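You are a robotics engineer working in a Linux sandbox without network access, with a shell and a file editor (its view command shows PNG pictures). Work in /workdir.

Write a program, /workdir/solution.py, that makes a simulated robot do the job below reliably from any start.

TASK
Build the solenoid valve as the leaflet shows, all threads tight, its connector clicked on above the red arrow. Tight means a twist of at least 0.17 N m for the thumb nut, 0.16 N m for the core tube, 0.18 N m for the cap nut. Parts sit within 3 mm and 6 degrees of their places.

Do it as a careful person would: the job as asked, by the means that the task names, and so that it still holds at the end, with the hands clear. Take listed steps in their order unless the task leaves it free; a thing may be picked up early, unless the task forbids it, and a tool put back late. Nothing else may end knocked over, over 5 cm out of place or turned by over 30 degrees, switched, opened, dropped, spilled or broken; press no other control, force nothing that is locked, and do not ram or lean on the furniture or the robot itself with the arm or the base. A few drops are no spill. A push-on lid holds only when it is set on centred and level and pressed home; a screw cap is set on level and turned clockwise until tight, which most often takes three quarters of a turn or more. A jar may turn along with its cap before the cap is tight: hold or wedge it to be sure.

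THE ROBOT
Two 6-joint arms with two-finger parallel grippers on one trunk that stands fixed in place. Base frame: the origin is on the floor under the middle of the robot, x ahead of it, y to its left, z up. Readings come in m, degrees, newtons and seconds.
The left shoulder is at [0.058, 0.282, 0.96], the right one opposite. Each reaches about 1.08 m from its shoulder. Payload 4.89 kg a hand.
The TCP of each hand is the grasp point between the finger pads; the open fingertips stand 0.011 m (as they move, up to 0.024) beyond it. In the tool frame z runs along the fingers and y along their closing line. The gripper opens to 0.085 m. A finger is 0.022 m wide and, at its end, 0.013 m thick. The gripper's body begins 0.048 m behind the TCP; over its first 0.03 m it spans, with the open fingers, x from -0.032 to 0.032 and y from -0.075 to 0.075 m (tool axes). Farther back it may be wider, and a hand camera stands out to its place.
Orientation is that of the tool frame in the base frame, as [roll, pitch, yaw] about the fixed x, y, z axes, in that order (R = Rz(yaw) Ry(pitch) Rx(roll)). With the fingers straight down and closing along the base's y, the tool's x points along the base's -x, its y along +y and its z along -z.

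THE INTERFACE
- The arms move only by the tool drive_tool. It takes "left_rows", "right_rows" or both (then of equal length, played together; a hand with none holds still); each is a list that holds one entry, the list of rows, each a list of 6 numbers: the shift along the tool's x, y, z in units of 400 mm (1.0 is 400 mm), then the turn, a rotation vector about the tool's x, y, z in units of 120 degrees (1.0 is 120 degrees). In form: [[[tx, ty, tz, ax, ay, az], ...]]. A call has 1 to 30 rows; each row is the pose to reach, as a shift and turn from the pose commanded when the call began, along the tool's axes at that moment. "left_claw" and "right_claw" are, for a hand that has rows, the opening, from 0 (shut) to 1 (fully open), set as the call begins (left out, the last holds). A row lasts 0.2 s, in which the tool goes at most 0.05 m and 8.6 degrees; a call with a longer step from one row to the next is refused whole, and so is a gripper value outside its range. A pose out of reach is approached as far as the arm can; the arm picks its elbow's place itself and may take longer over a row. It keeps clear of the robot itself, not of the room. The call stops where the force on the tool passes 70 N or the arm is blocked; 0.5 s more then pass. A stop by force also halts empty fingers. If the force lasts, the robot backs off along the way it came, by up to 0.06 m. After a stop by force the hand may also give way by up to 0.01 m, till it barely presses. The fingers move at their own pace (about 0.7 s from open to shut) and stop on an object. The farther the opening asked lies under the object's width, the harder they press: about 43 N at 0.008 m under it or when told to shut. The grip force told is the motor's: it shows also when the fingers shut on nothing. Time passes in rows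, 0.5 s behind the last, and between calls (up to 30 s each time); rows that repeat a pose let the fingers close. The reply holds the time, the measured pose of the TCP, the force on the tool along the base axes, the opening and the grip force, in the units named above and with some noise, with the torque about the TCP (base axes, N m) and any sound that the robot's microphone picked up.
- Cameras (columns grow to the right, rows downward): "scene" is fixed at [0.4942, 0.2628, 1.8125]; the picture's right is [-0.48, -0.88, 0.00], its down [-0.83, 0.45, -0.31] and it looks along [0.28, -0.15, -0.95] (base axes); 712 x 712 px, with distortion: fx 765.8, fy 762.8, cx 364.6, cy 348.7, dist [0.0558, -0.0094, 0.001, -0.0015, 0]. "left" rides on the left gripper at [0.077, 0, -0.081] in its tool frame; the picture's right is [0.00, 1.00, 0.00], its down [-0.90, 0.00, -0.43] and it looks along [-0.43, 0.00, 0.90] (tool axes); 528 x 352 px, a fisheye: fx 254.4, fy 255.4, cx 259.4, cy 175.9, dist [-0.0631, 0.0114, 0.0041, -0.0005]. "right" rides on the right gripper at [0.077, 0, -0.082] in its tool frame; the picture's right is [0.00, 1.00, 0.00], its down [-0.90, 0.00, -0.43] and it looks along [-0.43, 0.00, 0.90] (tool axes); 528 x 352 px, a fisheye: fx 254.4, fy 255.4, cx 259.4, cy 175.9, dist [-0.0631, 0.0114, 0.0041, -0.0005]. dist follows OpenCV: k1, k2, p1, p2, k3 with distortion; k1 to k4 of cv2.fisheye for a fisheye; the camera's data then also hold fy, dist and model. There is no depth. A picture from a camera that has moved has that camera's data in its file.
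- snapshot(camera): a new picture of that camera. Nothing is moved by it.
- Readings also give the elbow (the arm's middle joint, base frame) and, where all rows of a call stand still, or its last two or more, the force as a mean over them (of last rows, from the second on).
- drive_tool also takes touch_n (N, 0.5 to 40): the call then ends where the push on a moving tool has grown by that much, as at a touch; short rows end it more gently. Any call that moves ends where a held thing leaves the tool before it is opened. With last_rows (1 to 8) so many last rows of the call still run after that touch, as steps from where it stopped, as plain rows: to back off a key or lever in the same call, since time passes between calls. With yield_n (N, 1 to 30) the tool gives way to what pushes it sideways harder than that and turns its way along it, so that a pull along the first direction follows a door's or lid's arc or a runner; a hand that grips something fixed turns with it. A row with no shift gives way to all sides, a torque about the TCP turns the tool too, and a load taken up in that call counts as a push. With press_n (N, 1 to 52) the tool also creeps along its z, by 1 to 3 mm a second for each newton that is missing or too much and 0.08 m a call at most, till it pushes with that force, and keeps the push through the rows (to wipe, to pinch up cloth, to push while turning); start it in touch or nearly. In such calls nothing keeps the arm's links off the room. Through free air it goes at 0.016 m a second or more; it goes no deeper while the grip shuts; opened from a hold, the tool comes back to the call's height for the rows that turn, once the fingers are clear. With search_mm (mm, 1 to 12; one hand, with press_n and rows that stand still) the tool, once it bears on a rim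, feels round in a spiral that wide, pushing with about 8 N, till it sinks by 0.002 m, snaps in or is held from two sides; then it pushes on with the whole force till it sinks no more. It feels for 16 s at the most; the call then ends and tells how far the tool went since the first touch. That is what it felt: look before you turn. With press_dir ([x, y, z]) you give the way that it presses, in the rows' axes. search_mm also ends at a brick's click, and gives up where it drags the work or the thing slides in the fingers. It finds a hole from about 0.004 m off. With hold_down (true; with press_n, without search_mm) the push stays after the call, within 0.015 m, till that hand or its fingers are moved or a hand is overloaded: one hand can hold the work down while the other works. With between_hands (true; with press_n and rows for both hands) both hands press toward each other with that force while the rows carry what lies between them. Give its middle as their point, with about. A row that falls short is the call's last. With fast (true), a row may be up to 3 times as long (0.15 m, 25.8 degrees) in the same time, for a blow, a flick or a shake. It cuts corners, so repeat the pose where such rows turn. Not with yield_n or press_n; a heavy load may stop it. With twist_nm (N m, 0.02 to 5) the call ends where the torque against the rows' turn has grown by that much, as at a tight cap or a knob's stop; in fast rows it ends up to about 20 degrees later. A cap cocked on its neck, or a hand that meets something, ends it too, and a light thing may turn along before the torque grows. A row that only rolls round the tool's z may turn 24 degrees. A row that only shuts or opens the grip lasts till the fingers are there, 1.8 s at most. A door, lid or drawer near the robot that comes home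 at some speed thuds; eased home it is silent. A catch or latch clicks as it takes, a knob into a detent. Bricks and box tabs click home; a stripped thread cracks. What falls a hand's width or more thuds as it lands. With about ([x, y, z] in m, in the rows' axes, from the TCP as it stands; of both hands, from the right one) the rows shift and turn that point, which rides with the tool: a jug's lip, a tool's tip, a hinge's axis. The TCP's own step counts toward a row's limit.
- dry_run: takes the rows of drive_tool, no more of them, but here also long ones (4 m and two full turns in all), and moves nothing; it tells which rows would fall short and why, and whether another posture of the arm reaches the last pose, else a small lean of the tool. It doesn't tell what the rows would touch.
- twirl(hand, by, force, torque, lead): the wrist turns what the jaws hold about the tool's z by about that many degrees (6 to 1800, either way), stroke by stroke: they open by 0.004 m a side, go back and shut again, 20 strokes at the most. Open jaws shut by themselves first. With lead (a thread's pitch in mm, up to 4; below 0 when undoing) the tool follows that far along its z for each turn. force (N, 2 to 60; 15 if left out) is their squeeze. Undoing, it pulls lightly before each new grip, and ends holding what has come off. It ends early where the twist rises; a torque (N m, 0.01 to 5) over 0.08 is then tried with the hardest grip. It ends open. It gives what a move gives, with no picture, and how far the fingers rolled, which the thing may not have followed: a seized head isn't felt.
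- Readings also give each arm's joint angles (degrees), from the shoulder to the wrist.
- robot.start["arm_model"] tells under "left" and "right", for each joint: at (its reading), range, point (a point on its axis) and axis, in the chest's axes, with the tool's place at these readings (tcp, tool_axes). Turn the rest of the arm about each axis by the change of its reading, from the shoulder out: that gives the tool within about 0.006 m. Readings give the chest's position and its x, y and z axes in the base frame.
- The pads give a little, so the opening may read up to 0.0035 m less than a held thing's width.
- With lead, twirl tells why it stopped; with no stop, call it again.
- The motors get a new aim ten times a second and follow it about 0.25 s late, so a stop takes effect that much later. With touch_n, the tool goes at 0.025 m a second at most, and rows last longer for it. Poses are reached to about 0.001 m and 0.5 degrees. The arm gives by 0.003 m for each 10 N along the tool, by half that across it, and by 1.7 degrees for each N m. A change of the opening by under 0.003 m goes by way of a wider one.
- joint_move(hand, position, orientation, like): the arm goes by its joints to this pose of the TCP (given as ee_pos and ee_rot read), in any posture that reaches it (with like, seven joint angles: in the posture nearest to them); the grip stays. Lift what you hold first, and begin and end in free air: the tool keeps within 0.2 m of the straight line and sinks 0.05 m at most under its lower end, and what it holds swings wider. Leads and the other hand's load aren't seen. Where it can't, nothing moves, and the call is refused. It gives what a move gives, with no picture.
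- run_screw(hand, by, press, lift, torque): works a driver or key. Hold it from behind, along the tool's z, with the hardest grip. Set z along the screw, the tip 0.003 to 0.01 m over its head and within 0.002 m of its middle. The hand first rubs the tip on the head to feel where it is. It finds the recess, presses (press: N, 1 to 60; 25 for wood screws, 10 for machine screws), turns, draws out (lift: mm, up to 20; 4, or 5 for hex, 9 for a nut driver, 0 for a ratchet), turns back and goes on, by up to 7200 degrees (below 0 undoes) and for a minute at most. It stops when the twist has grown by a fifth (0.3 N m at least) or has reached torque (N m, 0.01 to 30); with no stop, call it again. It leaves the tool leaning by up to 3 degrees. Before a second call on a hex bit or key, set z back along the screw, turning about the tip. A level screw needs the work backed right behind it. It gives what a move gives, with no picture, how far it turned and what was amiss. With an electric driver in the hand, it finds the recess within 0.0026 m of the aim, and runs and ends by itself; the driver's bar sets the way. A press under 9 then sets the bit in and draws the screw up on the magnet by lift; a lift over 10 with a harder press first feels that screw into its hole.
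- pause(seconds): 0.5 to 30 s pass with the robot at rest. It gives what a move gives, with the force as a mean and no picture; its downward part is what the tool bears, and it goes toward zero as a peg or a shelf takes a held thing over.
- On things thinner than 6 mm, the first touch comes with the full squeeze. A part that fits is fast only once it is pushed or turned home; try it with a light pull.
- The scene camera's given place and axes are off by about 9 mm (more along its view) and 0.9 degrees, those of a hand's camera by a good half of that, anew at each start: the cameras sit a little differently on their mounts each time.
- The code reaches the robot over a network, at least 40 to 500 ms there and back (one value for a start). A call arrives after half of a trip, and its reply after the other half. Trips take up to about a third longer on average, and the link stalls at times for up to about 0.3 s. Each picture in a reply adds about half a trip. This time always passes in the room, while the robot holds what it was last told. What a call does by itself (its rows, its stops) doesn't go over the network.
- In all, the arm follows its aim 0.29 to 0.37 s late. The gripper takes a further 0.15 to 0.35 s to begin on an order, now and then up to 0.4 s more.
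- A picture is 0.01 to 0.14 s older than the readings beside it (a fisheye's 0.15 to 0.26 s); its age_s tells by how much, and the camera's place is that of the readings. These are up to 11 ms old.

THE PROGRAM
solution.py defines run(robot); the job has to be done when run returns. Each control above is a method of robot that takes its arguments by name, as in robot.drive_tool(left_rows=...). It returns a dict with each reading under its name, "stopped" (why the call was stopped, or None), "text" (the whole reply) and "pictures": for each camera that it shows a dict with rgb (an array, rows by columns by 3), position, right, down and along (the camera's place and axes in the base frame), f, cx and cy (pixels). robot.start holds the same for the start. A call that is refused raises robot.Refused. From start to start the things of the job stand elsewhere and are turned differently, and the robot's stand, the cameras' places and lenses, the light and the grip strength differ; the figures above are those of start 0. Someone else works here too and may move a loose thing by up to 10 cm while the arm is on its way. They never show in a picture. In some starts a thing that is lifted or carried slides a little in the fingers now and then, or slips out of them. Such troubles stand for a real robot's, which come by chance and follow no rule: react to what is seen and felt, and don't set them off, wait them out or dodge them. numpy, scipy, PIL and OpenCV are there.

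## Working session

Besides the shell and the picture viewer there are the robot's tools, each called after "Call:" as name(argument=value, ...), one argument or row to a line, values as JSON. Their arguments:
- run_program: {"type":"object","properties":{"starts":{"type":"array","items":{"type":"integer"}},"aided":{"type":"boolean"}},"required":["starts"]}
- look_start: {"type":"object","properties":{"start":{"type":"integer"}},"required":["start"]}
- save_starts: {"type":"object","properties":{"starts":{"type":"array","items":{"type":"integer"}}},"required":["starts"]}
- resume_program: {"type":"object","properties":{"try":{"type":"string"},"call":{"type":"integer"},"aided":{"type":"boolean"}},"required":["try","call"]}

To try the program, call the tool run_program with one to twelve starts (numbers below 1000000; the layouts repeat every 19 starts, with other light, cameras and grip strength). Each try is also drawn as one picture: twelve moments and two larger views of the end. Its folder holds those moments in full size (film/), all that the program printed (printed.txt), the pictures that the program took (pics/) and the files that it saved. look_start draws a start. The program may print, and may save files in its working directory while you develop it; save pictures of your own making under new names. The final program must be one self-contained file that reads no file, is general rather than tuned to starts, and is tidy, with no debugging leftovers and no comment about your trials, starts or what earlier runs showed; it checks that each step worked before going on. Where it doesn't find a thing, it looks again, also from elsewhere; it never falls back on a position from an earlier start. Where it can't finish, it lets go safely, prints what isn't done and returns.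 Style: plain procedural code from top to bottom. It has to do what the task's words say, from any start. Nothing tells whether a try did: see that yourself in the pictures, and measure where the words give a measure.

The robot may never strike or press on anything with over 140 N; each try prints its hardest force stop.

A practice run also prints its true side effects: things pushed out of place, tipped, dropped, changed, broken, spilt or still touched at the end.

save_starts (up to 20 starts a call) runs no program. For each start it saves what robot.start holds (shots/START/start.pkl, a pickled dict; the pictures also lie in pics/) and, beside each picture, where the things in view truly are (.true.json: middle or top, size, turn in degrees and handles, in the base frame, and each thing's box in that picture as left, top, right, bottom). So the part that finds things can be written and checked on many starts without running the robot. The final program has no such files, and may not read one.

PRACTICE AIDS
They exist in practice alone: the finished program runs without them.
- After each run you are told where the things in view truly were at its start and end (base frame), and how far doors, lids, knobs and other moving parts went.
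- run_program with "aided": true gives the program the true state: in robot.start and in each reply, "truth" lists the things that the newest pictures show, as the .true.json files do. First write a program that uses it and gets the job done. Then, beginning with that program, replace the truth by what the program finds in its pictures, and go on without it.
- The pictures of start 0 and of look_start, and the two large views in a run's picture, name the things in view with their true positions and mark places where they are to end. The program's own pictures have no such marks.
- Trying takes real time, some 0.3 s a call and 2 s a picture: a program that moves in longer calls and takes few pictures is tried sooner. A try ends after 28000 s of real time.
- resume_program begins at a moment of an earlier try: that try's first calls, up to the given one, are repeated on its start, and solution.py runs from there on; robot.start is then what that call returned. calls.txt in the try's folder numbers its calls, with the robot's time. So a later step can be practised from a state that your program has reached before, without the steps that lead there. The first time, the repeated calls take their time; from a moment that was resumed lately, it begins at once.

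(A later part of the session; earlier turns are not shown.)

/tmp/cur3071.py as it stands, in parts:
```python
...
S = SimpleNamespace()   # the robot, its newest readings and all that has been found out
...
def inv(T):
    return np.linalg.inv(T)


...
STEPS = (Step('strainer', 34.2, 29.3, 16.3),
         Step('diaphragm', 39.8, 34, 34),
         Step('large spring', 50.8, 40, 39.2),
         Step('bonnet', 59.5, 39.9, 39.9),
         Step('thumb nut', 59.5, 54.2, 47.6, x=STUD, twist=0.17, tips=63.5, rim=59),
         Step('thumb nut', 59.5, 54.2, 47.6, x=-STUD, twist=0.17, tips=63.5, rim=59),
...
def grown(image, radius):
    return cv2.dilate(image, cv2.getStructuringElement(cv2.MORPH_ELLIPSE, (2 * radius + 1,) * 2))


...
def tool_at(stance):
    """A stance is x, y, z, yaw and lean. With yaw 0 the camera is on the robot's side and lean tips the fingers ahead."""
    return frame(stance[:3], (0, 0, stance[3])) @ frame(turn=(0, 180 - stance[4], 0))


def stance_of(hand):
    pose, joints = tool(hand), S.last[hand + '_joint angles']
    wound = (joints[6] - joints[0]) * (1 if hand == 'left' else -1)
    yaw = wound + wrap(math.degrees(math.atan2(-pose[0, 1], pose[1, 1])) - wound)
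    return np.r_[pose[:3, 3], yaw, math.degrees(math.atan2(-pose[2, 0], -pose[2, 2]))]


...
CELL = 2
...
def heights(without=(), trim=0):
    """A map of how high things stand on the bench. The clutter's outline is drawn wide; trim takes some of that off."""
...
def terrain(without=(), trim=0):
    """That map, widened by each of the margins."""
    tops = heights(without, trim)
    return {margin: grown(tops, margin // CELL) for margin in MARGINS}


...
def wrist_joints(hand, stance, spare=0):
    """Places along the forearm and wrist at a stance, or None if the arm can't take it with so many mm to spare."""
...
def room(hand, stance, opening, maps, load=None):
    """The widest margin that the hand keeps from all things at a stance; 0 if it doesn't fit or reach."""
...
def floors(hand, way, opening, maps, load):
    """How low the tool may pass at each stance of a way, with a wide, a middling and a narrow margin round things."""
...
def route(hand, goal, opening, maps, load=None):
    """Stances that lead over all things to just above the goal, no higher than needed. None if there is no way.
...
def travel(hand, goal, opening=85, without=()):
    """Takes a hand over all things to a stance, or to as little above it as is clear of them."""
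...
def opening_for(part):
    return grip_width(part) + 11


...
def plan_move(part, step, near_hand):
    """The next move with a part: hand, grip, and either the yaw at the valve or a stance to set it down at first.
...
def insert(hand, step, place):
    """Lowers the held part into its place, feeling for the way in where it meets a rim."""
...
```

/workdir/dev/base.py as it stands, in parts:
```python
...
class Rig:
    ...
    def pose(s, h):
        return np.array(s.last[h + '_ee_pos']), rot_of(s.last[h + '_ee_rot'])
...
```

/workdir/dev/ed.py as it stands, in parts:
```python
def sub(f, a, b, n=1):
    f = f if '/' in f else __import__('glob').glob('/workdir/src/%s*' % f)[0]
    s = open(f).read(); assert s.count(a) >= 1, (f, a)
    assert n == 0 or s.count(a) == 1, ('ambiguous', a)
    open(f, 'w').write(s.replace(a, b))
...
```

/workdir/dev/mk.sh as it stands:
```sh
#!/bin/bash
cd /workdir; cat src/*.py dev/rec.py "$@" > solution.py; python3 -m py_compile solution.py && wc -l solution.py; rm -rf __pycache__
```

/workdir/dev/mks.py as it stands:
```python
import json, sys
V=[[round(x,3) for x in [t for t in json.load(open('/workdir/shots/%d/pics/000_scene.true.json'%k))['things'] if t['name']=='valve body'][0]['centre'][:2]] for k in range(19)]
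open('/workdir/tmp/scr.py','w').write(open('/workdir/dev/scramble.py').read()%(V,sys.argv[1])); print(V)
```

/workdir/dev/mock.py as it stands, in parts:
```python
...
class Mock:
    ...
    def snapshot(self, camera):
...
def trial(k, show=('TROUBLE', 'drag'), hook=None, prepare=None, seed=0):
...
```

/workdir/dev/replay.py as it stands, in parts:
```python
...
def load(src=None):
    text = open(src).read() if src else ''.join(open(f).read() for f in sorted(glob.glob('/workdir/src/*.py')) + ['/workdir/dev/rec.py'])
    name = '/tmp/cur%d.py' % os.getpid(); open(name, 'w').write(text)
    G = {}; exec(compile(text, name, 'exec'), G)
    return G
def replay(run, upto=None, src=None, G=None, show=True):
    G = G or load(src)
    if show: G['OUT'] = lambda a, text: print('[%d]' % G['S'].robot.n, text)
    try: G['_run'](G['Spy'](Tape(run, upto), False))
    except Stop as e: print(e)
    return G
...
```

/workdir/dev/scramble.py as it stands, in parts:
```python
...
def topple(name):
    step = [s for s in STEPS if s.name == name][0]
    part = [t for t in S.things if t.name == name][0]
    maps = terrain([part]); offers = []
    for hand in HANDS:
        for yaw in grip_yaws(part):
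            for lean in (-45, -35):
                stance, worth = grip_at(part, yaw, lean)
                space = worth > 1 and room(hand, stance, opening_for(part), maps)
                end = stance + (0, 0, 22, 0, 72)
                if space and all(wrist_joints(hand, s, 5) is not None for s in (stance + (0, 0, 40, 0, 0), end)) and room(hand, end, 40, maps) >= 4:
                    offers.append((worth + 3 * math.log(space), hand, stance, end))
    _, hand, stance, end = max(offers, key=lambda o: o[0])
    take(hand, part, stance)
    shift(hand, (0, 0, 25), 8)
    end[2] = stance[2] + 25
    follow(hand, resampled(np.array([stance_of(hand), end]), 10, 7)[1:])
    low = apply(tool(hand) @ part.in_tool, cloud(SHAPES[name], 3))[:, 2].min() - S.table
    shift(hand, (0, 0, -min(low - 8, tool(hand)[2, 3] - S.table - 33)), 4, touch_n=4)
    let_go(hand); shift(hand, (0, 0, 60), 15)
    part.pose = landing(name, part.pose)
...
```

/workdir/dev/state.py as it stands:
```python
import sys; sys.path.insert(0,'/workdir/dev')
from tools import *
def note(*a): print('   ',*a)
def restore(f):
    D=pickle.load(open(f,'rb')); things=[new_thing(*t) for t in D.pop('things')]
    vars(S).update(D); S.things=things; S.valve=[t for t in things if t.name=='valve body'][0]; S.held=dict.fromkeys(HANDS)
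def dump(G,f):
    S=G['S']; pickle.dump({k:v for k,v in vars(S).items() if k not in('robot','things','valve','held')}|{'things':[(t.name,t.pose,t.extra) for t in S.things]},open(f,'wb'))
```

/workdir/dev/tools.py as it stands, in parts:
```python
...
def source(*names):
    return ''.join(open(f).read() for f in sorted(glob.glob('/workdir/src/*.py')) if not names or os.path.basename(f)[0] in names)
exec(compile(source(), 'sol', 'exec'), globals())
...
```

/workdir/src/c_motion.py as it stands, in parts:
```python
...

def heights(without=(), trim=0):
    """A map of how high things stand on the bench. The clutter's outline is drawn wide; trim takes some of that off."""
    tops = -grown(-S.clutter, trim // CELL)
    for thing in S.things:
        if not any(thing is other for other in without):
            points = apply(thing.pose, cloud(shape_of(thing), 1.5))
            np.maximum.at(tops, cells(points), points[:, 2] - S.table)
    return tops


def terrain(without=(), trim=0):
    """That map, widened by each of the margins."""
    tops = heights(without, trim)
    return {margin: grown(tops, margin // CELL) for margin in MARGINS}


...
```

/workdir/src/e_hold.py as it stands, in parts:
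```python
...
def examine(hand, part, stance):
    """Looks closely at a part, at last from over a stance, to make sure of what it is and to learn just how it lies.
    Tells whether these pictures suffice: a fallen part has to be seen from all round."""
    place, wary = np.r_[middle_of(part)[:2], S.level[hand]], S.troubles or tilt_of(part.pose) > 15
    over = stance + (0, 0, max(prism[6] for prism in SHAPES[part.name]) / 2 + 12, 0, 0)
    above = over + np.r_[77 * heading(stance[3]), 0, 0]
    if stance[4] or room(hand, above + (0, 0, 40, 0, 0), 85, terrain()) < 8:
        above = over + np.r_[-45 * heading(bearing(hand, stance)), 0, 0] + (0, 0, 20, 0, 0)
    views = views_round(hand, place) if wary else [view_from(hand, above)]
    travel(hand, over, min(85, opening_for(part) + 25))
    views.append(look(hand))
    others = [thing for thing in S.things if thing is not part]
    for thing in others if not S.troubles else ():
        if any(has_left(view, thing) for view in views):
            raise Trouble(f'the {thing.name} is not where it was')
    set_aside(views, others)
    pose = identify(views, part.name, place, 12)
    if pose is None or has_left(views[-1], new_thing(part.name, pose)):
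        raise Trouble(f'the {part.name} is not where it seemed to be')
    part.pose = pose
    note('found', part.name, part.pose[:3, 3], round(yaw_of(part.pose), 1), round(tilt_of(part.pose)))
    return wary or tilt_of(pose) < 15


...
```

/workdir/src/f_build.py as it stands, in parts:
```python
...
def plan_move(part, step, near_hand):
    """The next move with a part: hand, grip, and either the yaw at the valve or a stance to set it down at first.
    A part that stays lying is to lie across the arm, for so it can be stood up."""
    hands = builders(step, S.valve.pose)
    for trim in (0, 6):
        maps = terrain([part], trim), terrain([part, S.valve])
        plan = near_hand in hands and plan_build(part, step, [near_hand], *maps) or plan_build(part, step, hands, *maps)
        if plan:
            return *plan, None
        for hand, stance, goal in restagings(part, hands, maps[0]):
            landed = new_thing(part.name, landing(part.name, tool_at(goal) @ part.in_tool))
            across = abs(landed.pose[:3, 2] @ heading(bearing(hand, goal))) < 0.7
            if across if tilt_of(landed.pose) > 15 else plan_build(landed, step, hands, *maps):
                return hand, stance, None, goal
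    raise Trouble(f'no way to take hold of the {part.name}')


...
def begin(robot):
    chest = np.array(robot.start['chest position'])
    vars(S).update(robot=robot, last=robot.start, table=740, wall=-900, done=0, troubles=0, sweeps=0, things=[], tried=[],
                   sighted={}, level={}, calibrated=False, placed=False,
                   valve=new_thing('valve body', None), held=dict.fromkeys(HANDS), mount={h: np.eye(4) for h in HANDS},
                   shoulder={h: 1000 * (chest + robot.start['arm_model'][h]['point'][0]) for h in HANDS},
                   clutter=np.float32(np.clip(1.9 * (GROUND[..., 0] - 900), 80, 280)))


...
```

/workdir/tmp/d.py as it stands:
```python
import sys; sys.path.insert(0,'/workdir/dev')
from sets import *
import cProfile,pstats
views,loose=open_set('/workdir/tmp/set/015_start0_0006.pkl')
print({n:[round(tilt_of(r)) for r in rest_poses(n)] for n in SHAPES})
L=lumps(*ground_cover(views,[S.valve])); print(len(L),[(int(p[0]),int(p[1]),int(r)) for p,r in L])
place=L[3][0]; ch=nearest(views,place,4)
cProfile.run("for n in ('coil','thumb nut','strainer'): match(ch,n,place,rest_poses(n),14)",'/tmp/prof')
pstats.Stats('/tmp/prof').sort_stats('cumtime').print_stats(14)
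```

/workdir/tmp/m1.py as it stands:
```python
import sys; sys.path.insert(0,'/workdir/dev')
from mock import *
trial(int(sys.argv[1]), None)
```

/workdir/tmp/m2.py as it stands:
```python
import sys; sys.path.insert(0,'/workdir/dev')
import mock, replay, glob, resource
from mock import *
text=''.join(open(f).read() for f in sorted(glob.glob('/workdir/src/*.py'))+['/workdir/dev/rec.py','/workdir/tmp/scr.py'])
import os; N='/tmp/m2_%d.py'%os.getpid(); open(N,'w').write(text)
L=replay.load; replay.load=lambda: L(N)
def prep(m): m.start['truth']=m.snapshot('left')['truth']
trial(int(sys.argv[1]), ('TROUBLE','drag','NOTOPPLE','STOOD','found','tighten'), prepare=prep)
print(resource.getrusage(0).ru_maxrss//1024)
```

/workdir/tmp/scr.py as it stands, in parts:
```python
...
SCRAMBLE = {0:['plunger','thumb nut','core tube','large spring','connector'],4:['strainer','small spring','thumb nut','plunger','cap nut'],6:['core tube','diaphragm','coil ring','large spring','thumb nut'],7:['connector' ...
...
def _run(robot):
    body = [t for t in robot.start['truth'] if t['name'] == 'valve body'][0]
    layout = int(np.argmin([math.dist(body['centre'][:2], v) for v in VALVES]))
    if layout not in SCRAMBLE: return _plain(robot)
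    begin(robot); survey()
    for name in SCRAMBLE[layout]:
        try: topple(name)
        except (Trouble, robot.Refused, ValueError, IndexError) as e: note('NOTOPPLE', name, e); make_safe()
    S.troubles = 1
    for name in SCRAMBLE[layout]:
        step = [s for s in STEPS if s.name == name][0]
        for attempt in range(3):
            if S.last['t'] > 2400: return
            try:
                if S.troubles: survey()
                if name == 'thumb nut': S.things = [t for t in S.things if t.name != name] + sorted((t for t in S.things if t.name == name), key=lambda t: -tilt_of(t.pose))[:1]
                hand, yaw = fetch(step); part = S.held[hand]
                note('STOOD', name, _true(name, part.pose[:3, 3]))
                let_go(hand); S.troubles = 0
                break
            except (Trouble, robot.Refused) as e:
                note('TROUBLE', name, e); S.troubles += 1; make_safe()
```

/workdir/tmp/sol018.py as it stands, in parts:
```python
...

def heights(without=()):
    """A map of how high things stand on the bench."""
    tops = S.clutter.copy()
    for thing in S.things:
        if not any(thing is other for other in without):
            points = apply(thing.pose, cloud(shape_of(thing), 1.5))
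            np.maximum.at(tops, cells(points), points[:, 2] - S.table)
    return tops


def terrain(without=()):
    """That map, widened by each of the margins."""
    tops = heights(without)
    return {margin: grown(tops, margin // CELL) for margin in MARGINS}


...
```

View /workdir/tmp/a.png

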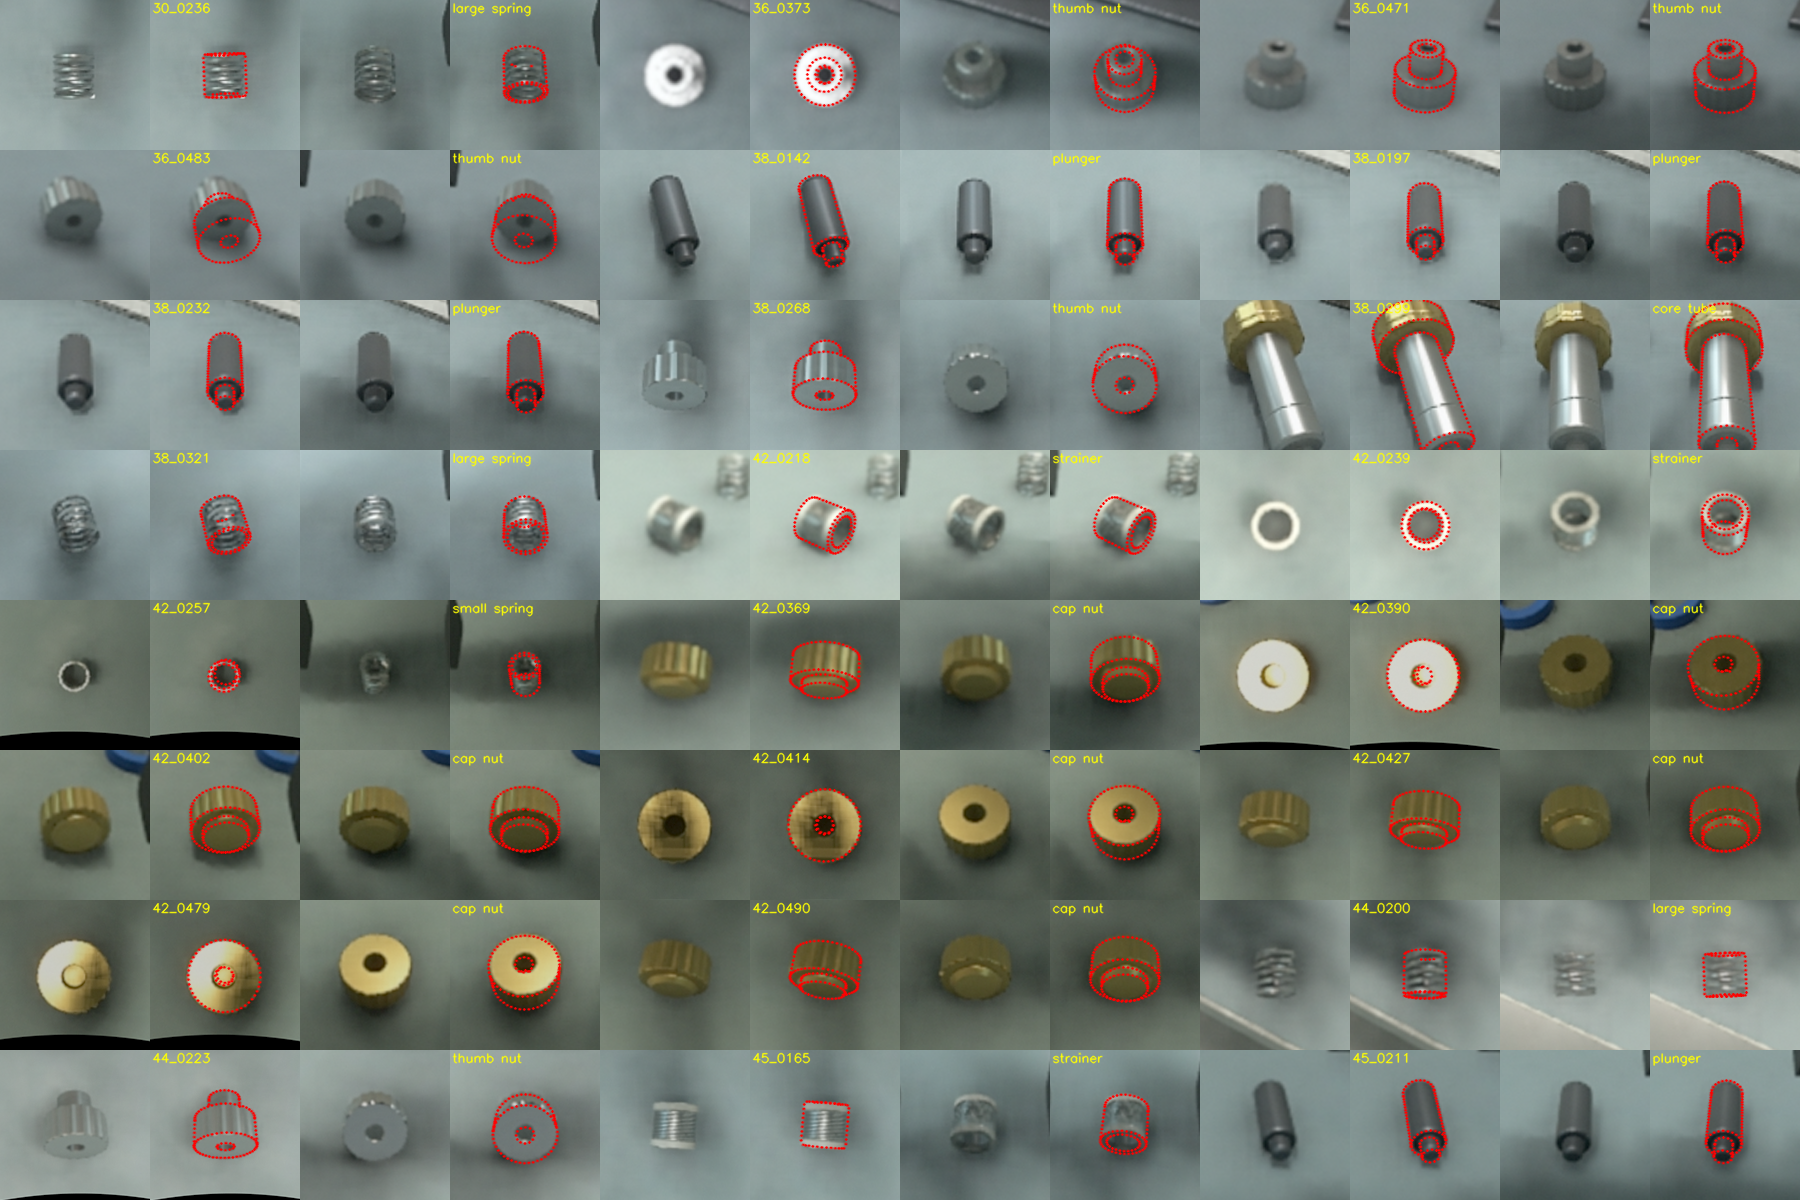

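```bash
cd /workdir; grep -v -E " (seen|examined|down|valve|hold|held) " tmp/o1.txt | cut -c1-190 | tail -60
```

```text
  [3] wall -661.0 0.86 0.0 
  [50] calibrated left [780.   -50.98 740.12] 83.0 [0.06 4.   3.67] [0.85 0.78 0.78 0.83 0.68 0.82 0.83 0.77] <true [780. -51. 740.] yaw -97 tilt 0>
  [50] arrow 0 545 
  [67] calibrated right [779.98 -51.   740.13] -97.01 [1.45 0.54 2.43] [0.85 0.81 0.81 0.73 0.71 0.75 0.74 0.82] <true [780. -51. 740.] yaw -97 tilt 0>
  [67] arrow 533 0 
  [67] plan strainer build left [690.24 -91.79 774.71   0.     0.  ] -20.0 None 
  [72] found strainer [690.19 -92.   740.12] 0.0 0 <true [690. -92. 740.] yaw -147 tilt 0>
  [72] plan strainer build left [690.19 -92.   774.83   0.     0.  ] -20.0 None 
  [87] inspected strainer [0.04 0.06 0.31] tilt 0.2 yaw -0.0 [0.85 0.84 0.55 0.41 0.33] <true [780. -51. 756.] yaw -167 tilt 0>
  [87] plan diaphragm restage right [883.7   -8.   774.62   0.    15.  ] None [ 744.   -200.    774.32    0.     15.  ] 
  [92] found diaphragm [879.92  -8.05 740.13] -0.0 0 <true [880.  -8. 740.] yaw -70 tilt 0>
  [92] plan diaphragm restage left [883.92  -8.05 774.75   0.    15.  ] None [904.   200.   774.32   0.    15.  ] 
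  [97] found diaphragm [879.9   -7.95 740.12] -0.0 0 <true [880.  -8. 740.] yaw -70 tilt 0>
  [97] plan diaphragm restage left [883.9   -7.95 774.74   0.    15.  ] None [904.   200.   774.32   0.    15.  ] 
  [103] plan diaphragm build left [899.7 200.5 772.3   0.    0. ] -20.0 None 
  [107] found diaphragm [899.58 200.51 740.12] -0.0 0 <true [900. 200. 740.] yaw -70 tilt 0>
  [107] plan diaphragm build left [899.58 200.51 772.72   0.     0.  ] -20.0 None 
  [121] inspected diaphragm [-0.02 -0.08  0.46] tilt 0.1 yaw -0.0 [0.65 0.57 0.54 0.35 0.21] <true [780. -51. 774.] yaw -90 tilt 0>
  [121] plan large spring build left [785.95 252.1  767.74 -70.     0.  ] -50.0 None 
  [125] found large spring [786.05 251.8  740.12] 0.0 0 <true [786. 252. 740.] yaw 171 tilt 0>
  [125] plan large spring build left [786.05 251.8  767.86 -70.     0.  ] -50.0 None 
  [138] inspected large spring [ 0.02 -0.02  0.34] tilt 0.1 yaw -0.0 [0.93 0.84 0.58 0.29 0.14] <true [780. -51. 779.] yaw -169 tilt 0>
  [138] plan bonnet build left [771.98 142.94 772.58  20.     0.  ] -72.04 None 
  [142] found bonnet [772.14 143.05 740.12] 175.0 0 <true [772. 143. 740.] yaw 175 tilt 0>
  [142] plan bonnet build left [772.14 143.05 772.7   20.     0.  ] -72.0 None 
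  [156] inspected bonnet [0.05 0.2  0.01] tilt 0.2 yaw 0.0 [0.64 0.64 0.34 0.2  0.18] <true [780. -51. 780.] yaw 83 tilt 0>
  [156] plan thumb nut restage left [937.53  29.15 775.99   0.    15.  ] None [875.   100.   775.99   0.    15.  ] 
  [160] found thumb nut [942.82  29.05 740.12] 0.0 0 <true [943.  29. 740.] yaw -94 tilt 0>
  [160] plan thumb nut restage left [937.82  29.05 776.11   0.    15.  ] None [875.   100.   775.99   0.    15.  ] 
  [166] plan thumb nut build left [879.42 100.1  773.96   0.     0.  ] -20.0 None 
  [170] found thumb nut [879.52 100.12 740.12] 0.0 0 <true [880. 100. 740.] yaw -94 tilt 0>
  [170] plan thumb nut build left [879.52 100.12 774.08   0.     0.  ] -20.0 None 
  [192] screwed thumb nut 7 216.0 the twist at the wrist rose to the torque asked for 
  [197] inspected thumb nut [0.06 0.09 0.27] tilt 0.2 yaw -0.0 [0.95 0.94 0.34 0.33 0.19] <true [774. -99. 788.] yaw -114 tilt 0>
  [197] plan thumb nut build left [712.03 211.88 773.96 -70.     0.  ] -50.0 None 
  [201] found thumb nut [712.06 211.82 740.12] 0.0 0 <true [712. 212. 740.] yaw 117 tilt 0>
  [201] plan thumb nut build left [712.06 211.82 774.08 -70.     0.  ] -50.0 None 
  [223] screwed thumb nut 7 216.0 the twist at the wrist rose to the torque asked for 
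  [228] inspected thumb nut [0.02 0.07 0.28] tilt 0.1 yaw 0.0 [0.94 0.94 0.37 0.36 0.23] <true [786.  -3. 788.] yaw 137 tilt 0>
  [264] searched plunger [1098.3  -252.91  740.  ] 59.43 True 
```

```bash
cd /workdir; export OMP_NUM_THREADS=1; sed -i 's/S.troubles < 4 and S.last\[.t.\] < 3000/S.troubles < 6 and S.last["t"] < 4500/' src/f_build.py; sed -i "s/S.last\[\"t\"\]/S.last['t']/" src/f_build.py; grep -n "troubles < " src/f_build.py; python3 dev/mks.py "{4:['plunger','cap nut','thumb nut','large spring']}" >/dev/null; timeout 500 python3 tmp/m2.py 4 2>&1 | cut -c1-170 | tail -50; grep -v -E " (seen|examined|down|valve|hold|held) " tmp/o1.txt | cut -c1-190 | tail -32
```

```text
351:    while S.done < len(STEPS) and S.troubles < 6 and S.last['t'] < 4500:
   MOCK [75] dropped plunger by 8
   MOCK [83] dropped cap nut by 8
   MOCK [91] hand left hits valve body
   MOCK [92] dropped thumb nut by 8
   MOCK [101] dropped large spring by 8
  [132] TROUBLE plunger the plunger has not been seen 
  [163] TROUBLE plunger the plunger has not been seen 
  [193] TROUBLE plunger the plunger has not been seen 
  [241] found cap nut [ 674.86 -101.54  753.73] -150.2 90 <true [ 675. -102.  754.] yaw 30 tilt 90>
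  [241] plan cap nut restage left [ 686.55  -94.79  766.73 -150.01    6.  ] None [ 711.05 -105.16  761.77 -150.01  -64.12] 
  [265] found cap nut [ 720.01 -100.07  740.11] 0.0 0 <true [ 720. -100.  740.] yaw 30 tilt 0>
  [269] STOOD cap nut <true [ 720. -100.  740.] yaw 30 tilt 0> 
  [276] found thumb nut [626.12  41.02 740.13] 0.0 0 <true [626.  41. 740.] yaw 29 tilt 0>
  [280] STOOD thumb nut <true [626.  41. 740.] yaw 29 tilt 0> 
  [285] found large spring [738.35 304.07 748.53] -150.8 90 <true [724. 296. 748.] yaw 30 tilt 90>
  [285] plan large spring restage left [720.97 294.17 768.43  29.69  30.  ] None [774.01 287.99 766.71  29.69 -44.83] 
  [293] found large spring [738.17 304.09 748.53] -149.6 90 <true [724. 296. 748.] yaw 30 tilt 90>
  [293] plan large spring restage left [720.85 294.09 768.43  30.    30.  ] None [773.97 288.06 766.71  30.   -44.83] 
  [305] found large spring [753.14 275.69 748.53] -150.3 90 <true [753. 276. 748.] yaw 30 tilt 90>
  [305] plan large spring restage left [ 767.01  283.67  767.93 -150.1    12.  ] None [734.47 248.32 762.72  29.9  -62.83] 
  [314] found large spring [767.32 283.81 748.53] -150.2 90 <true [753. 276. 748.] yaw 30 tilt 90>
  [314] plan large spring restage right [749.12 273.33 768.56  29.92  24.  ] None [701.2  246.87 761.41 159.92 -66.  ] 
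  [323] found large spring [767.09 283.71 748.51] -148.9 90 <true [753. 276. 748.] yaw 30 tilt 90>
  [323] plan large spring restage right [748.96 273.1  768.53  30.35  24.  ] None [701.14 246.73 761.41 160.35 -66.  ] 
   MOCK [328] load right hits thumb nut
   MOCK [328] hand right hits thumb nut
  [336] found large spring [717.52 232.1  748.53] -110.0 90 <true [717. 232. 748.] yaw 70 tilt 90>
  [336] plan large spring restage left [ 724.99  251.73  768.56 -110.84   24.  ] None [ 700.23  236.81  761.41 -170.84  -66.  ] 
  [345] found large spring [717.42 232.06 748.53] -114.8 90 <true [717. 232. 748.] yaw 70 tilt 90>
  [345] plan large spring restage left [ 724.52  251.82  768.56 -109.76   24.  ] None [ 700.3   236.44  761.41 -169.76  -66.  ] 
   MOCK [350] hand left hits thumb nut
  [356] found large spring [719.8  239.75 740.13] 0.0 0 <true [720. 240. 740.] yaw 10 tilt 0>
  [360] STOOD large spring <true [720. 240. 740.] yaw 10 tilt 0> 
layout 4 built 0 calls 361 t 755 cpu 268
318
  [121] plan large spring build left [785.95 252.1  767.74 -70.     0.  ] -50.0 None 
  [125] found large spring [786.05 251.8  740.12] 0.0 0 <true [786. 252. 740.] yaw 171 tilt 0>
  [125] plan large spring build left [786.05 251.8  767.86 -70.     0.  ] -50.0 None 
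  [138] inspected large spring [ 0.02 -0.02  0.34] tilt 0.1 yaw -0.0 [0.93 0.84 0.58 0.29 0.14] <true [780. -51. 779.] yaw -169 tilt 0>
  [138] plan bonnet build left [771.98 142.94 772.58  20.     0.  ] -72.04 None 
  [142] found bonnet [772.14 143.05 740.12] 175.0 0 <true [772. 143. 740.] yaw 175 tilt 0>
  [142] plan bonnet build left [772.14 143.05 772.7   20.     0.  ] -72.0 None 
  [156] inspected bonnet [0.05 0.2  0.01] tilt 0.2 yaw 0.0 [0.64 0.64 0.34 0.2  0.18] <true [780. -51. 780.] yaw 83 tilt 0>
  [156] plan thumb nut restage left [937.53  29.15 775.99   0.    15.  ] None [875.   100.   775.99   0.    15.  ] 
  [160] found thumb nut [942.82  29.05 740.12] 0.0 0 <true [943.  29. 740.] yaw -94 tilt 0>
  [160] plan thumb nut restage left [937.82  29.05 776.11   0.    15.  ] None [875.   100.   775.99   0.    15.  ] 
  [166] plan thumb nut build left [879.42 100.1  773.96   0.     0.  ] -20.0 None 
  [170] found thumb nut [879.52 100.12 740.12] 0.0 0 <true [880. 100. 740.] yaw -94 tilt 0>
  [170] plan thumb nut build left [879.52 100.12 774.08   0.     0.  ] -20.0 None 
  [192] screwed thumb nut 7 216.0 the twist at the wrist rose to the torque asked for 
  [197] inspected thumb nut [0.06 0.09 0.27] tilt 0.2 yaw -0.0 [0.95 0.94 0.34 0.33 0.19] <true [774. -99. 788.] yaw -114 tilt 0>
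  [197] plan thumb nut build left [712.03 211.88 773.96 -70.     0.  ] -50.0 None 
  [201] found thumb nut [712.06 211.82 740.12] 0.0 0 <true [712. 212. 740.] yaw 117 tilt 0>
  [201] plan thumb nut build left [712.06 211.82 774.08 -70.     0.  ] -50.0 None 
  [223] screwed thumb nut 7 216.0 the twist at the wrist rose to the torque asked for 
  [228] inspected thumb nut [0.02 0.07 0.28] tilt 0.1 yaw 0.0 [0.94 0.94 0.37 0.36 0.23] <true [786.  -3. 788.] yaw 137 tilt 0>
  [264] searched plunger [1098.3  -252.91  740.  ] 59.43 True 
  [264] plan plunger restage right [1084.49 -260.12  773.46 -150.    -57.  ] None [ 906.14 -328.    773.46 -150.    -57.  ] 
  [270] TROUBLE plunger no free way for the right hand 
  [307] searched plunger [1097.99 -252.21  740.  ] 37.37 True 
  [307] plan plunger restage right [1083.3  -257.62  773.46 -160.    -57.  ] None [ 904.96 -325.47  773.46 -160.    -57.  ] 
  [313] TROUBLE plunger no free way for the right hand 
  [350] searched plunger [1097.65 -252.8   740.  ] 13.11 True 
  [350] plan plunger restage right [1086.2  -259.13  775.04 -150.    -50.  ] None [ 907.88 -327.    775.04 -150.    -50.  ] 
  [356] TROUBLE plunger no free way for the right hand 
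Not done: plunger, small spring, core tube, coil, coil ring, cap nut, connector
layout 11 built 6 calls 359 t 1090 cpu 210
```

```bash
cd /workdir; export OMP_NUM_THREADS=1; cat > tmp/x.py <<'E'
import sys; sys.path.insert(0,'/workdir/dev')
from state import *
import time
restore('/workdir/tmp/s30.pkl'); S.tried=[]
part=[t for t in S.things if t.name==STEPS[S.done].name][0]
print(part.pose[:3,3], S.wall, stance_of('right'))
st=np.array([1085.3 , -259.66,  773.18, -150.  ,  -57.  ])
for dz in (0,6,20,31,50,80,120):
    s=st+(0,0,dz,0,0); print(dz, wrist_joints('right',s) is not None, room('right',s,50,terrain()), room('right',s,25,terrain([part],6)), floors('right',[s],50,terrain(),None).ravel())
    p=route('right',s,50,terrain()); print(None if p is None else p[[0,len(p)//2,-3,-2,-1]])
m=heights()
import cv2
im=cv2.applyColorMap(np.uint8(np.sqrt(m/280)*255),cv2.COLORMAP_JET)[300:460,250:400]
cv2.imwrite('/workdir/tmp/a.png',cv2.resize(im[::-1,::-1],None,fx=4,fy=4,interpolation=0))
E
python3 tmp/x.py; grep -n -E "^2(6[4-9]|70)|\[2(6[4-9]|70)" tmp/o1.txt | cut -c1-200; ls runs | tail -12
```

```text
[1099.16 -251.66  739.72] -701.0 [1087.3 -266.1  916.3 -140.3  -57. ]
0 True 0 2 [931.59 923.99 912.59]
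[[1087.3  -266.1   934.39 -140.3   -57.  ]
 [1086.3  -262.88  941.99 -145.15  -57.  ]
 [1087.3  -266.1   934.39 -140.3   -57.  ]
 [1086.3  -262.88  941.99 -145.15  -57.  ]
 [1085.3  -259.66  949.59 -150.    -57.  ]]
6 True 0 4 [931.59 923.99 912.59]
[[1087.3  -266.1   934.39 -140.3   -57.  ]
 [1086.3  -262.88  941.99 -145.15  -57.  ]
 [1087.3  -266.1   934.39 -140.3   -57.  ]
 [1086.3  -262.88  941.99 -145.15  -57.  ]
 [1085.3  -259.66  949.59 -150.    -57.  ]]
20 True 0 4 [931.59 923.99 912.59]
[[1087.3  -266.1   934.39 -140.3   -57.  ]
 [1086.3  -262.88  941.99 -145.15  -57.  ]
 [1087.3  -266.1   934.39 -140.3   -57.  ]
 [1086.3  -262.88  941.99 -145.15  -57.  ]
 [1085.3  -259.66  949.59 -150.    -57.  ]]
31 True 0 4 [931.59 923.99 912.59]
[[1087.3  -266.1   934.39 -140.3   -57.  ]
 [1086.3  -262.88  941.99 -145.15  -57.  ]
 [1087.3  -266.1   934.39 -140.3   -57.  ]
 [1086.3  -262.88  941.99 -145.15  -57.  ]
 [1085.3  -259.66  949.59 -150.    -57.  ]]
50 True 0 4 [931.59 923.99 912.59]
[[1087.3  -266.1   934.39 -140.3   -57.  ]
 [1086.3  -262.88  941.99 -145.15  -57.  ]
 [1087.3  -266.1   934.39 -140.3   -57.  ]
 [1086.3  -262.88  941.99 -145.15  -57.  ]
 [1085.3  -259.66  949.59 -150.    -57.  ]]
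80 True 0 4 [931.59 923.99 912.59]
[[1087.3  -266.1   934.39 -140.3   -57.  ]
 [1086.3  -262.88  941.99 -145.15  -57.  ]
 [1087.3  -266.1   934.39 -140.3   -57.  ]
 [1086.3  -262.88  941.99 -145.15  -57.  ]
 [1085.3  -259.66  949.59 -150.    -57.  ]]
120 True 0 4 [931.59 923.99 912.59]
[[1087.3  -266.1   934.39 -140.3   -57.  ]
 [1086.3  -262.88  941.99 -145.15  -57.  ]
 [1087.3  -266.1   934.39 -140.3   -57.  ]
 [1086.3  -262.88  941.99 -145.15  -57.  ]
 [1085.3  -259.66  949.59 -150.    -57.  ]]
98:  [264] examined plunger 143.87 0.62 1.0 [] 
99:  [264] searched plunger [1098.3  -252.91  740.  ] 59.43 True 
100:  [264] plan plunger restage right [1084.49 -260.12  773.46 -150.    -57.  ] None [ 906.14 -328.    773.46 -150.    -57.  ] 
101:  [270] TROUBLE plunger no free way for the right hand 
016_start35
016_start36
017_start20
018_start20
018_start29
018_start30
018_start35
018_start36
018_start38
018_start42
018_start44
018_start45
```

View /workdir/tmp/a.png

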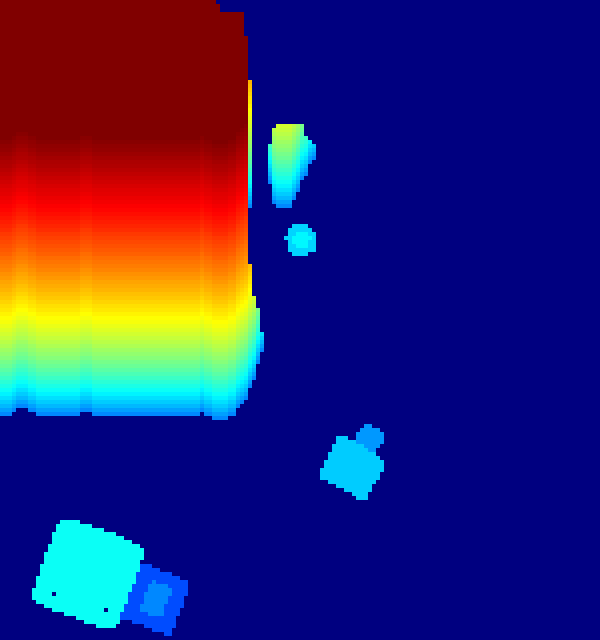

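```bash
cd /workdir; export OMP_NUM_THREADS=1; cat dev/ed.py; cat > tmp/e1.py <<'E'
import sys; sys.path.insert(0,'/workdir/dev')
from ed import *
sub('c','''def heights(without=(), trim=0):
    """A map of how high things stand on the bench. The clutter's outline is drawn wide; trim takes some of that off."""
    tops = -grown(-S.clutter, trim // CELL)''','''def heights(without=()):
    """A map of how high things stand on the bench. The clutter's outline is drawn wide; S.trim takes some of that off."""
    tops = -grown(-S.clutter, S.trim // CELL)''')
sub('c','''def terrain(without=(), trim=0):''','''def terrain(without=()):''')
sub('c','''    tops = heights(without, trim)''','''    tops = heights(without)''')
sub('f','''    for trim in (0, 6):
        maps = terrain([part], trim), terrain([part, S.valve])''','''    for trim in (0, 6):
        S.trim = trim
        maps = terrain([part]), terrain([part, S.valve])''')
sub('f','''done=0, troubles=0, sweeps=0,''','''done=0, troubles=0, sweeps=0, trim=0,''')
sub('e','''    travel(hand, over, min(85, opening_for(part) + 25))''','''    travel(hand, over, min(85, opening_for(part) + (25 if room(hand, over, opening_for(part) + 25, terrain([part])) else 0)))''')
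E
python3 tmp/e1.py; cat > tmp/x.py <<'E'
import sys; sys.path.insert(0,'/workdir/dev')
from state import *
import time
S.trim=0
restore('/workdir/tmp/s30.pkl'); S.tried=[]
part=[t for t in S.things if t.name==STEPS[S.done].name][0]
h,st,_,goal=plan_move(part,STEPS[S.done],None); print(S.trim)
P=tool_at(np.array([800,-300,900,0,0.])); 
for dz,op in ((31,25),(6,25)):
    s=st+(0,0,dz,0,0); print(dz,room('right',s,50,terrain([part])), floors('right',[s],op,terrain(),None).ravel())
    g=globals(); so=stance_of; g['stance_of']=lambda h: np.array([950,-300,860,-90,0.]) if dz>10 else st+(0,0,55,0,0)
    p=route('right',s,op,terrain()); print(None if p is None else p[::3])
part.in_tool=inv(tool_at(st))@part.pose; g['stance_of']=lambda h: st
print(route('right',goal+(0,0,10,0,0),14,terrain([part]),part)[::2])
E
python3 tmp/x.py
cat > tmp/x2.py <<'E'
import sys; sys.path.insert(0,'/workdir/dev')
import mock, replay, glob, resource
from mock import *
text=''.join(open(f).read() for f in sorted(glob.glob('/workdir/src/*.py'))+['/workdir/dev/rec.py','/workdir/tmp/scr.py'])
text=text.replace("for name in SCRAMBLE[layout]:\n        try: topple","for name in SCRAMBLE[layout][:1]:\n        try: topple")
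import os; N='/tmp/m2_%d.py'%os.getpid(); open(N,'w').write(text)
print([l for l in text.split('\n') if 'SCRAMBLE[' in l])
E
python3 tmp/x2.py
```

```text
def sub(f, a, b, n=1):
    f = f if '/' in f else __import__('glob').glob('/workdir/src/%s*' % f)[0]
    s = open(f).read(); assert s.count(a) >= 1, (f, a)
    assert n == 0 or s.count(a) == 1, ('ambiguous', a)
    open(f, 'w').write(s.replace(a, b))
def fn(f, name, text):
    """Replaces a whole top-level function."""
    import re
    f = __import__('glob').glob('/workdir/src/%s*' % f)[0]
    s = open(f).read(); m = re.search(r'^def %s\(.*?(?=^\S|\Z)' % name, s[s.index('def %s(' % name):].replace('def', 'def', 1), re.S | re.M) 
    i = s.index('\ndef %s(' % name) + 1
    m = re.search(r'\n\n\n(?=\S)', s[i:]); j = i + m.start() if m else len(s.rstrip('\n'))
    new = text.strip('\n')
    open(f, 'w').write(s[:i] + new + s[j:] if new else s[:i].rstrip('\n') + s[j:])
6
31 0 [921.78 914.18 780.74]
[[1087.3  -266.1   920.78 -140.3   -57.  ]]
6 0 [921.78 914.18 780.74]
[[1087.3  -266.1   920.78 -140.3   -57.  ]]
[[1087.3  -266.1   916.3  -140.3   -57.  ]
 [1071.33 -283.09  888.3  -138.03  -57.  ]
 [1055.36 -300.08  860.3  -135.76  -57.  ]
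 [1034.97 -310.51  832.3  -133.3   -57.  ]
 [1013.22 -318.91  818.57 -130.78  -57.  ]
 [ 991.47 -327.32  818.57 -128.26  -57.  ]
 [ 969.72 -335.73  799.46 -125.74  -57.  ]
 [ 946.87 -336.61  799.46 -123.41  -57.  ]
 [ 923.62 -334.77  799.46 -121.14  -57.  ]]
['    for name in SCRAMBLE[layout][:1]:', '    for name in SCRAMBLE[layout]:']
```

```bash
cd /workdir; export OMP_NUM_THREADS=1; sed -i "s/g=globals()/g=route.__globals__/" tmp/x.py; python3 tmp/x.py; (timeout 560 python3 tmp/m1.py 11 > tmp/o1.txt 2>&1 &) ; cat > tmp/x2.py <<'E'
import sys; sys.path.insert(0,'/workdir/dev')
import mock, replay, glob, resource
from mock import *
text=''.join(open(f).read() for f in sorted(glob.glob('/workdir/src/*.py'))+['/workdir/dev/rec.py','/workdir/tmp/scr.py'])
text=text.replace("for name in SCRAMBLE[layout]:","for name in SCRAMBLE[layout][:1]:").replace('range(3):\n            if S.last','range(1):\n            if S.last')
import os; N='/tmp/m2_%d.py'%os.getpid(); open(N,'w').write(text)
L=replay.load; replay.load=lambda: L(N)
def prep(m): m.start['truth']=m.snapshot('left')['truth']
G,m=trial(4, ('TROUBLE','drag','NOTOPPLE','STOOD','found','searched','examined'), prepare=prep)
print([(t.pose[:3,3],G['tilt_of'](t.pose)) for t in m.things if t.name=='plunger'], STEPS[0] if 0 else '')
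E
python3 tmp/x2.py
```

```text
6
31 0 [921.78 914.18 780.74]
[[ 950.   -300.    860.    -90.      0.  ]
 [ 978.99 -291.36  848.04 -102.86  -12.21]
 [1007.99 -282.71  836.08 -115.71  -24.43]
 [1036.98 -274.07  824.11 -128.57  -36.64]
 [1065.98 -265.43  812.15 -141.43  -48.86]]
6 0 [921.78 914.18 780.74]
[[1085.3  -259.66  828.18 -150.    -57.  ]]
[[1085.3  -259.66  808.29 -150.    -57.  ]
 [1076.06 -281.46  799.46 -147.28  -57.  ]
 [1066.81 -303.25  799.46 -144.56  -57.  ]
 [1054.55 -322.05  799.46 -141.59  -57.  ]
 [1032.78 -331.36  799.46 -137.83  -57.  ]
 [1011.02 -340.68  799.46 -134.06  -57.  ]
 [ 989.25 -350.    799.46 -130.29  -57.  ]
 [ 967.39 -354.73  799.46 -126.79  -57.  ]
 [ 945.23 -346.38  799.46 -124.08  -57.  ]
 [ 923.08 -338.03  799.46 -121.36  -57.  ]]
   MOCK [75] dropped plunger by 8
  [105] TROUBLE plunger the plunger has not been seen 
layout 4 built 0 calls 106 t 209 cpu 84
[(array([681.24,  81.58, 746.8 ]), 90.0)] 
```

```bash
cd /workdir; export OMP_NUM_THREADS=1; python3 - <<'E'
import sys; sys.path.insert(0,'/workdir/dev')
from ed import *
sub('/workdir/dev/scramble.py',"""        step = [s for s in STEPS if s.name == name][0]
        for attempt""","""        step = [s for s in STEPS if s.name == name][0]
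        globals()['STEPS'] = (step,) + tuple(s for s in STEPS if s is not step); S.troubles = 1
        for attempt""")
E
python3 dev/mks.py "{4:['plunger','cap nut','thumb nut','large spring']}" >/dev/null; python3 tmp/x2.py | cut -c1-170;  grep -v -E " (seen|examined|down|valve|hold|held) " tmp/o1.txt | cut -c1-190 | tail -12
```

```text
   MOCK [75] dropped plunger by 8
  [112] examined plunger 141.59 0.76 1.0 [] 
  [112] searched plunger [667.76  97.74 740.  ] 95.29 True 
  [112] plan plunger restage right [660.31 106.68 768.47 -50.09  24.  ] None [ 743.73 -181.34  772.75  -80.09  -66.  ] 
  [121] examined plunger 221.97 0.81 1.0 [] 
  [121] found plunger [681.3   81.59 746.91] 135.8 90 <true [681.  82. 747.] yaw 130 tilt 90>
  [121] plan plunger restage right [660.24 106.67 768.57 -49.98  24.  ] None [ 743.77 -181.34  772.75  -79.98  -66.  ] 
  [145] examined plunger 279.37 0.8 1.0 [] 
  [145] found plunger [ 740.22 -159.88  740.13] 0.0 0 <true [ 740. -160.  740.] yaw 100 tilt 0>
  [149] STOOD plunger <true [ 740. -160.  740.] yaw 100 tilt 0> 
layout 4 built 0 calls 150 t 320 cpu 122
[(array([ 740.22, -159.7 ,  740.  ]), 0.0)] 
  [160] plan thumb nut restage left [937.82  29.05 776.11   0.    15.  ] None [875.   100.   775.99   0.    15.  ] 
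  [166] plan thumb nut build left [879.42 100.1  773.96   0.     0.  ] -20.0 None 
  [170] found thumb nut [879.52 100.12 740.12] 0.0 0 <true [880. 100. 740.] yaw -94 tilt 0>
  [170] plan thumb nut build left [879.52 100.12 774.08   0.     0.  ] -20.0 None 
  [192] screwed thumb nut 7 216.0 the twist at the wrist rose to the torque asked for 
  [197] inspected thumb nut [0.06 0.09 0.27] tilt 0.2 yaw -0.0 [0.95 0.94 0.34 0.33 0.19] <true [774. -99. 788.] yaw -114 tilt 0>
  [197] plan thumb nut build left [712.03 211.88 773.96 -70.     0.  ] -50.0 None 
  [201] found thumb nut [712.06 211.82 740.12] 0.0 0 <true [712. 212. 740.] yaw 117 tilt 0>
  [201] plan thumb nut build left [712.06 211.82 774.08 -70.     0.  ] -50.0 None 
  [223] screwed thumb nut 7 216.0 the twist at the wrist rose to the torque asked for 
  [228] inspected thumb nut [0.02 0.07 0.28] tilt 0.1 yaw 0.0 [0.94 0.94 0.37 0.36 0.23] <true [786.  -3. 788.] yaw 137 tilt 0>
  [264] searched plunger [1098.3  -252.91  740.  ] 59.43 True 
```

```bash
cd /workdir; sleep 45; grep -v -E " (seen|examined|down|valve|hold|held) " tmp/o1.txt | cut -c1-190 | tail -22; dev/mk.sh; free -m
```

```text
  [121] plan large spring build left [785.95 252.1  767.74 -70.     0.  ] -50.0 None 
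  [125] found large spring [786.05 251.8  740.12] 0.0 0 <true [786. 252. 740.] yaw 171 tilt 0>
  [125] plan large spring build left [786.05 251.8  767.86 -70.     0.  ] -50.0 None 
  [138] inspected large spring [ 0.02 -0.02  0.34] tilt 0.1 yaw -0.0 [0.93 0.84 0.58 0.29 0.14] <true [780. -51. 779.] yaw -169 tilt 0>
  [138] plan bonnet build left [771.98 142.94 772.58  20.     0.  ] -72.04 None 
  [142] found bonnet [772.14 143.05 740.12] 175.0 0 <true [772. 143. 740.] yaw 175 tilt 0>
  [142] plan bonnet build left [772.14 143.05 772.7   20.     0.  ] -72.0 None 
  [156] inspected bonnet [0.05 0.2  0.01] tilt 0.2 yaw 0.0 [0.64 0.64 0.34 0.2  0.18] <true [780. -51. 780.] yaw 83 tilt 0>
  [156] plan thumb nut restage left [937.53  29.15 775.99   0.    15.  ] None [875.   100.   775.99   0.    15.  ] 
  [160] found thumb nut [942.82  29.05 740.12] 0.0 0 <true [943.  29. 740.] yaw -94 tilt 0>
  [160] plan thumb nut restage left [937.82  29.05 776.11   0.    15.  ] None [875.   100.   775.99   0.    15.  ] 
  [166] plan thumb nut build left [879.42 100.1  773.96   0.     0.  ] -20.0 None 
  [170] found thumb nut [879.52 100.12 740.12] 0.0 0 <true [880. 100. 740.] yaw -94 tilt 0>
  [170] plan thumb nut build left [879.52 100.12 774.08   0.     0.  ] -20.0 None 
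  [192] screwed thumb nut 7 216.0 the twist at the wrist rose to the torque asked for 
  [197] inspected thumb nut [0.06 0.09 0.27] tilt 0.2 yaw -0.0 [0.95 0.94 0.34 0.33 0.19] <true [774. -99. 788.] yaw -114 tilt 0>
  [197] plan thumb nut build left [712.03 211.88 773.96 -70.     0.  ] -50.0 None 
  [201] found thumb nut [712.06 211.82 740.12] 0.0 0 <true [712. 212. 740.] yaw 117 tilt 0>
  [201] plan thumb nut build left [712.06 211.82 774.08 -70.     0.  ] -50.0 None 
  [223] screwed thumb nut 7 216.0 the twist at the wrist rose to the torque asked for 
  [228] inspected thumb nut [0.02 0.07 0.28] tilt 0.1 yaw 0.0 [0.94 0.94 0.37 0.36 0.23] <true [786.  -3. 788.] yaw 137 tilt 0>
  [264] searched plunger [1098.3  -252.91  740.  ] 59.43 True 
1634 solution.py
               total        used        free      shared  buff/cache   available
Mem:            3987         605        3206          13         399        3381
Swap:              0           0           0
```

```bash
cd /workdir; sleep 60; grep -v -E " (seen|examined|down|valve|hold|held) " tmp/o1.txt | cut -c1-190 | tail -n +37; ps aux | grep m1.py | head -3; tail -3 tmp/replay.txt | cut -c1-200
```

```text
  [201] plan thumb nut build left [712.06 211.82 774.08 -70.     0.  ] -50.0 None 
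  [223] screwed thumb nut 7 216.0 the twist at the wrist rose to the torque asked for 
  [228] inspected thumb nut [0.02 0.07 0.28] tilt 0.1 yaw 0.0 [0.94 0.94 0.37 0.36 0.23] <true [786.  -3. 788.] yaw 137 tilt 0>
  [264] searched plunger [1098.3  -252.91  740.  ] 59.43 True 
agent     3229  0.0  0.0   7696  3232 ?        S    18:28   0:00 timeout 560 python3 tmp/m1.py 11
agent     3302  0.0  0.0   4320  2632 ?        S    18:34   0:00 grep m1.py
# [430 1234s] seen small spring 0.75 [ 799.86 -271.66  740.  ] 0 0 <true [ 800. -272.  740.] yaw -19 tilt 0>
# [430 1234s] seen coil 0.74 [ 931.28 -143.42  740.  ] -20 0 <true [ 932. -143.  740.] yaw -20 tilt 0>
# [430 1234s] seen connector 0.63 [ 983.93 -275.3   740.  ] 59 0 <true [ 984. -275.  740.] yaw 59 tilt 0>
```

```bash
cd /workdir; grep '^#' tmp/replay.txt | grep -v -E " (seen|examined|down|valve|hold|held) " | cut -c1-190 | tail -n 22
```

```text
grep: tmp/replay.txt: binary file matches
```

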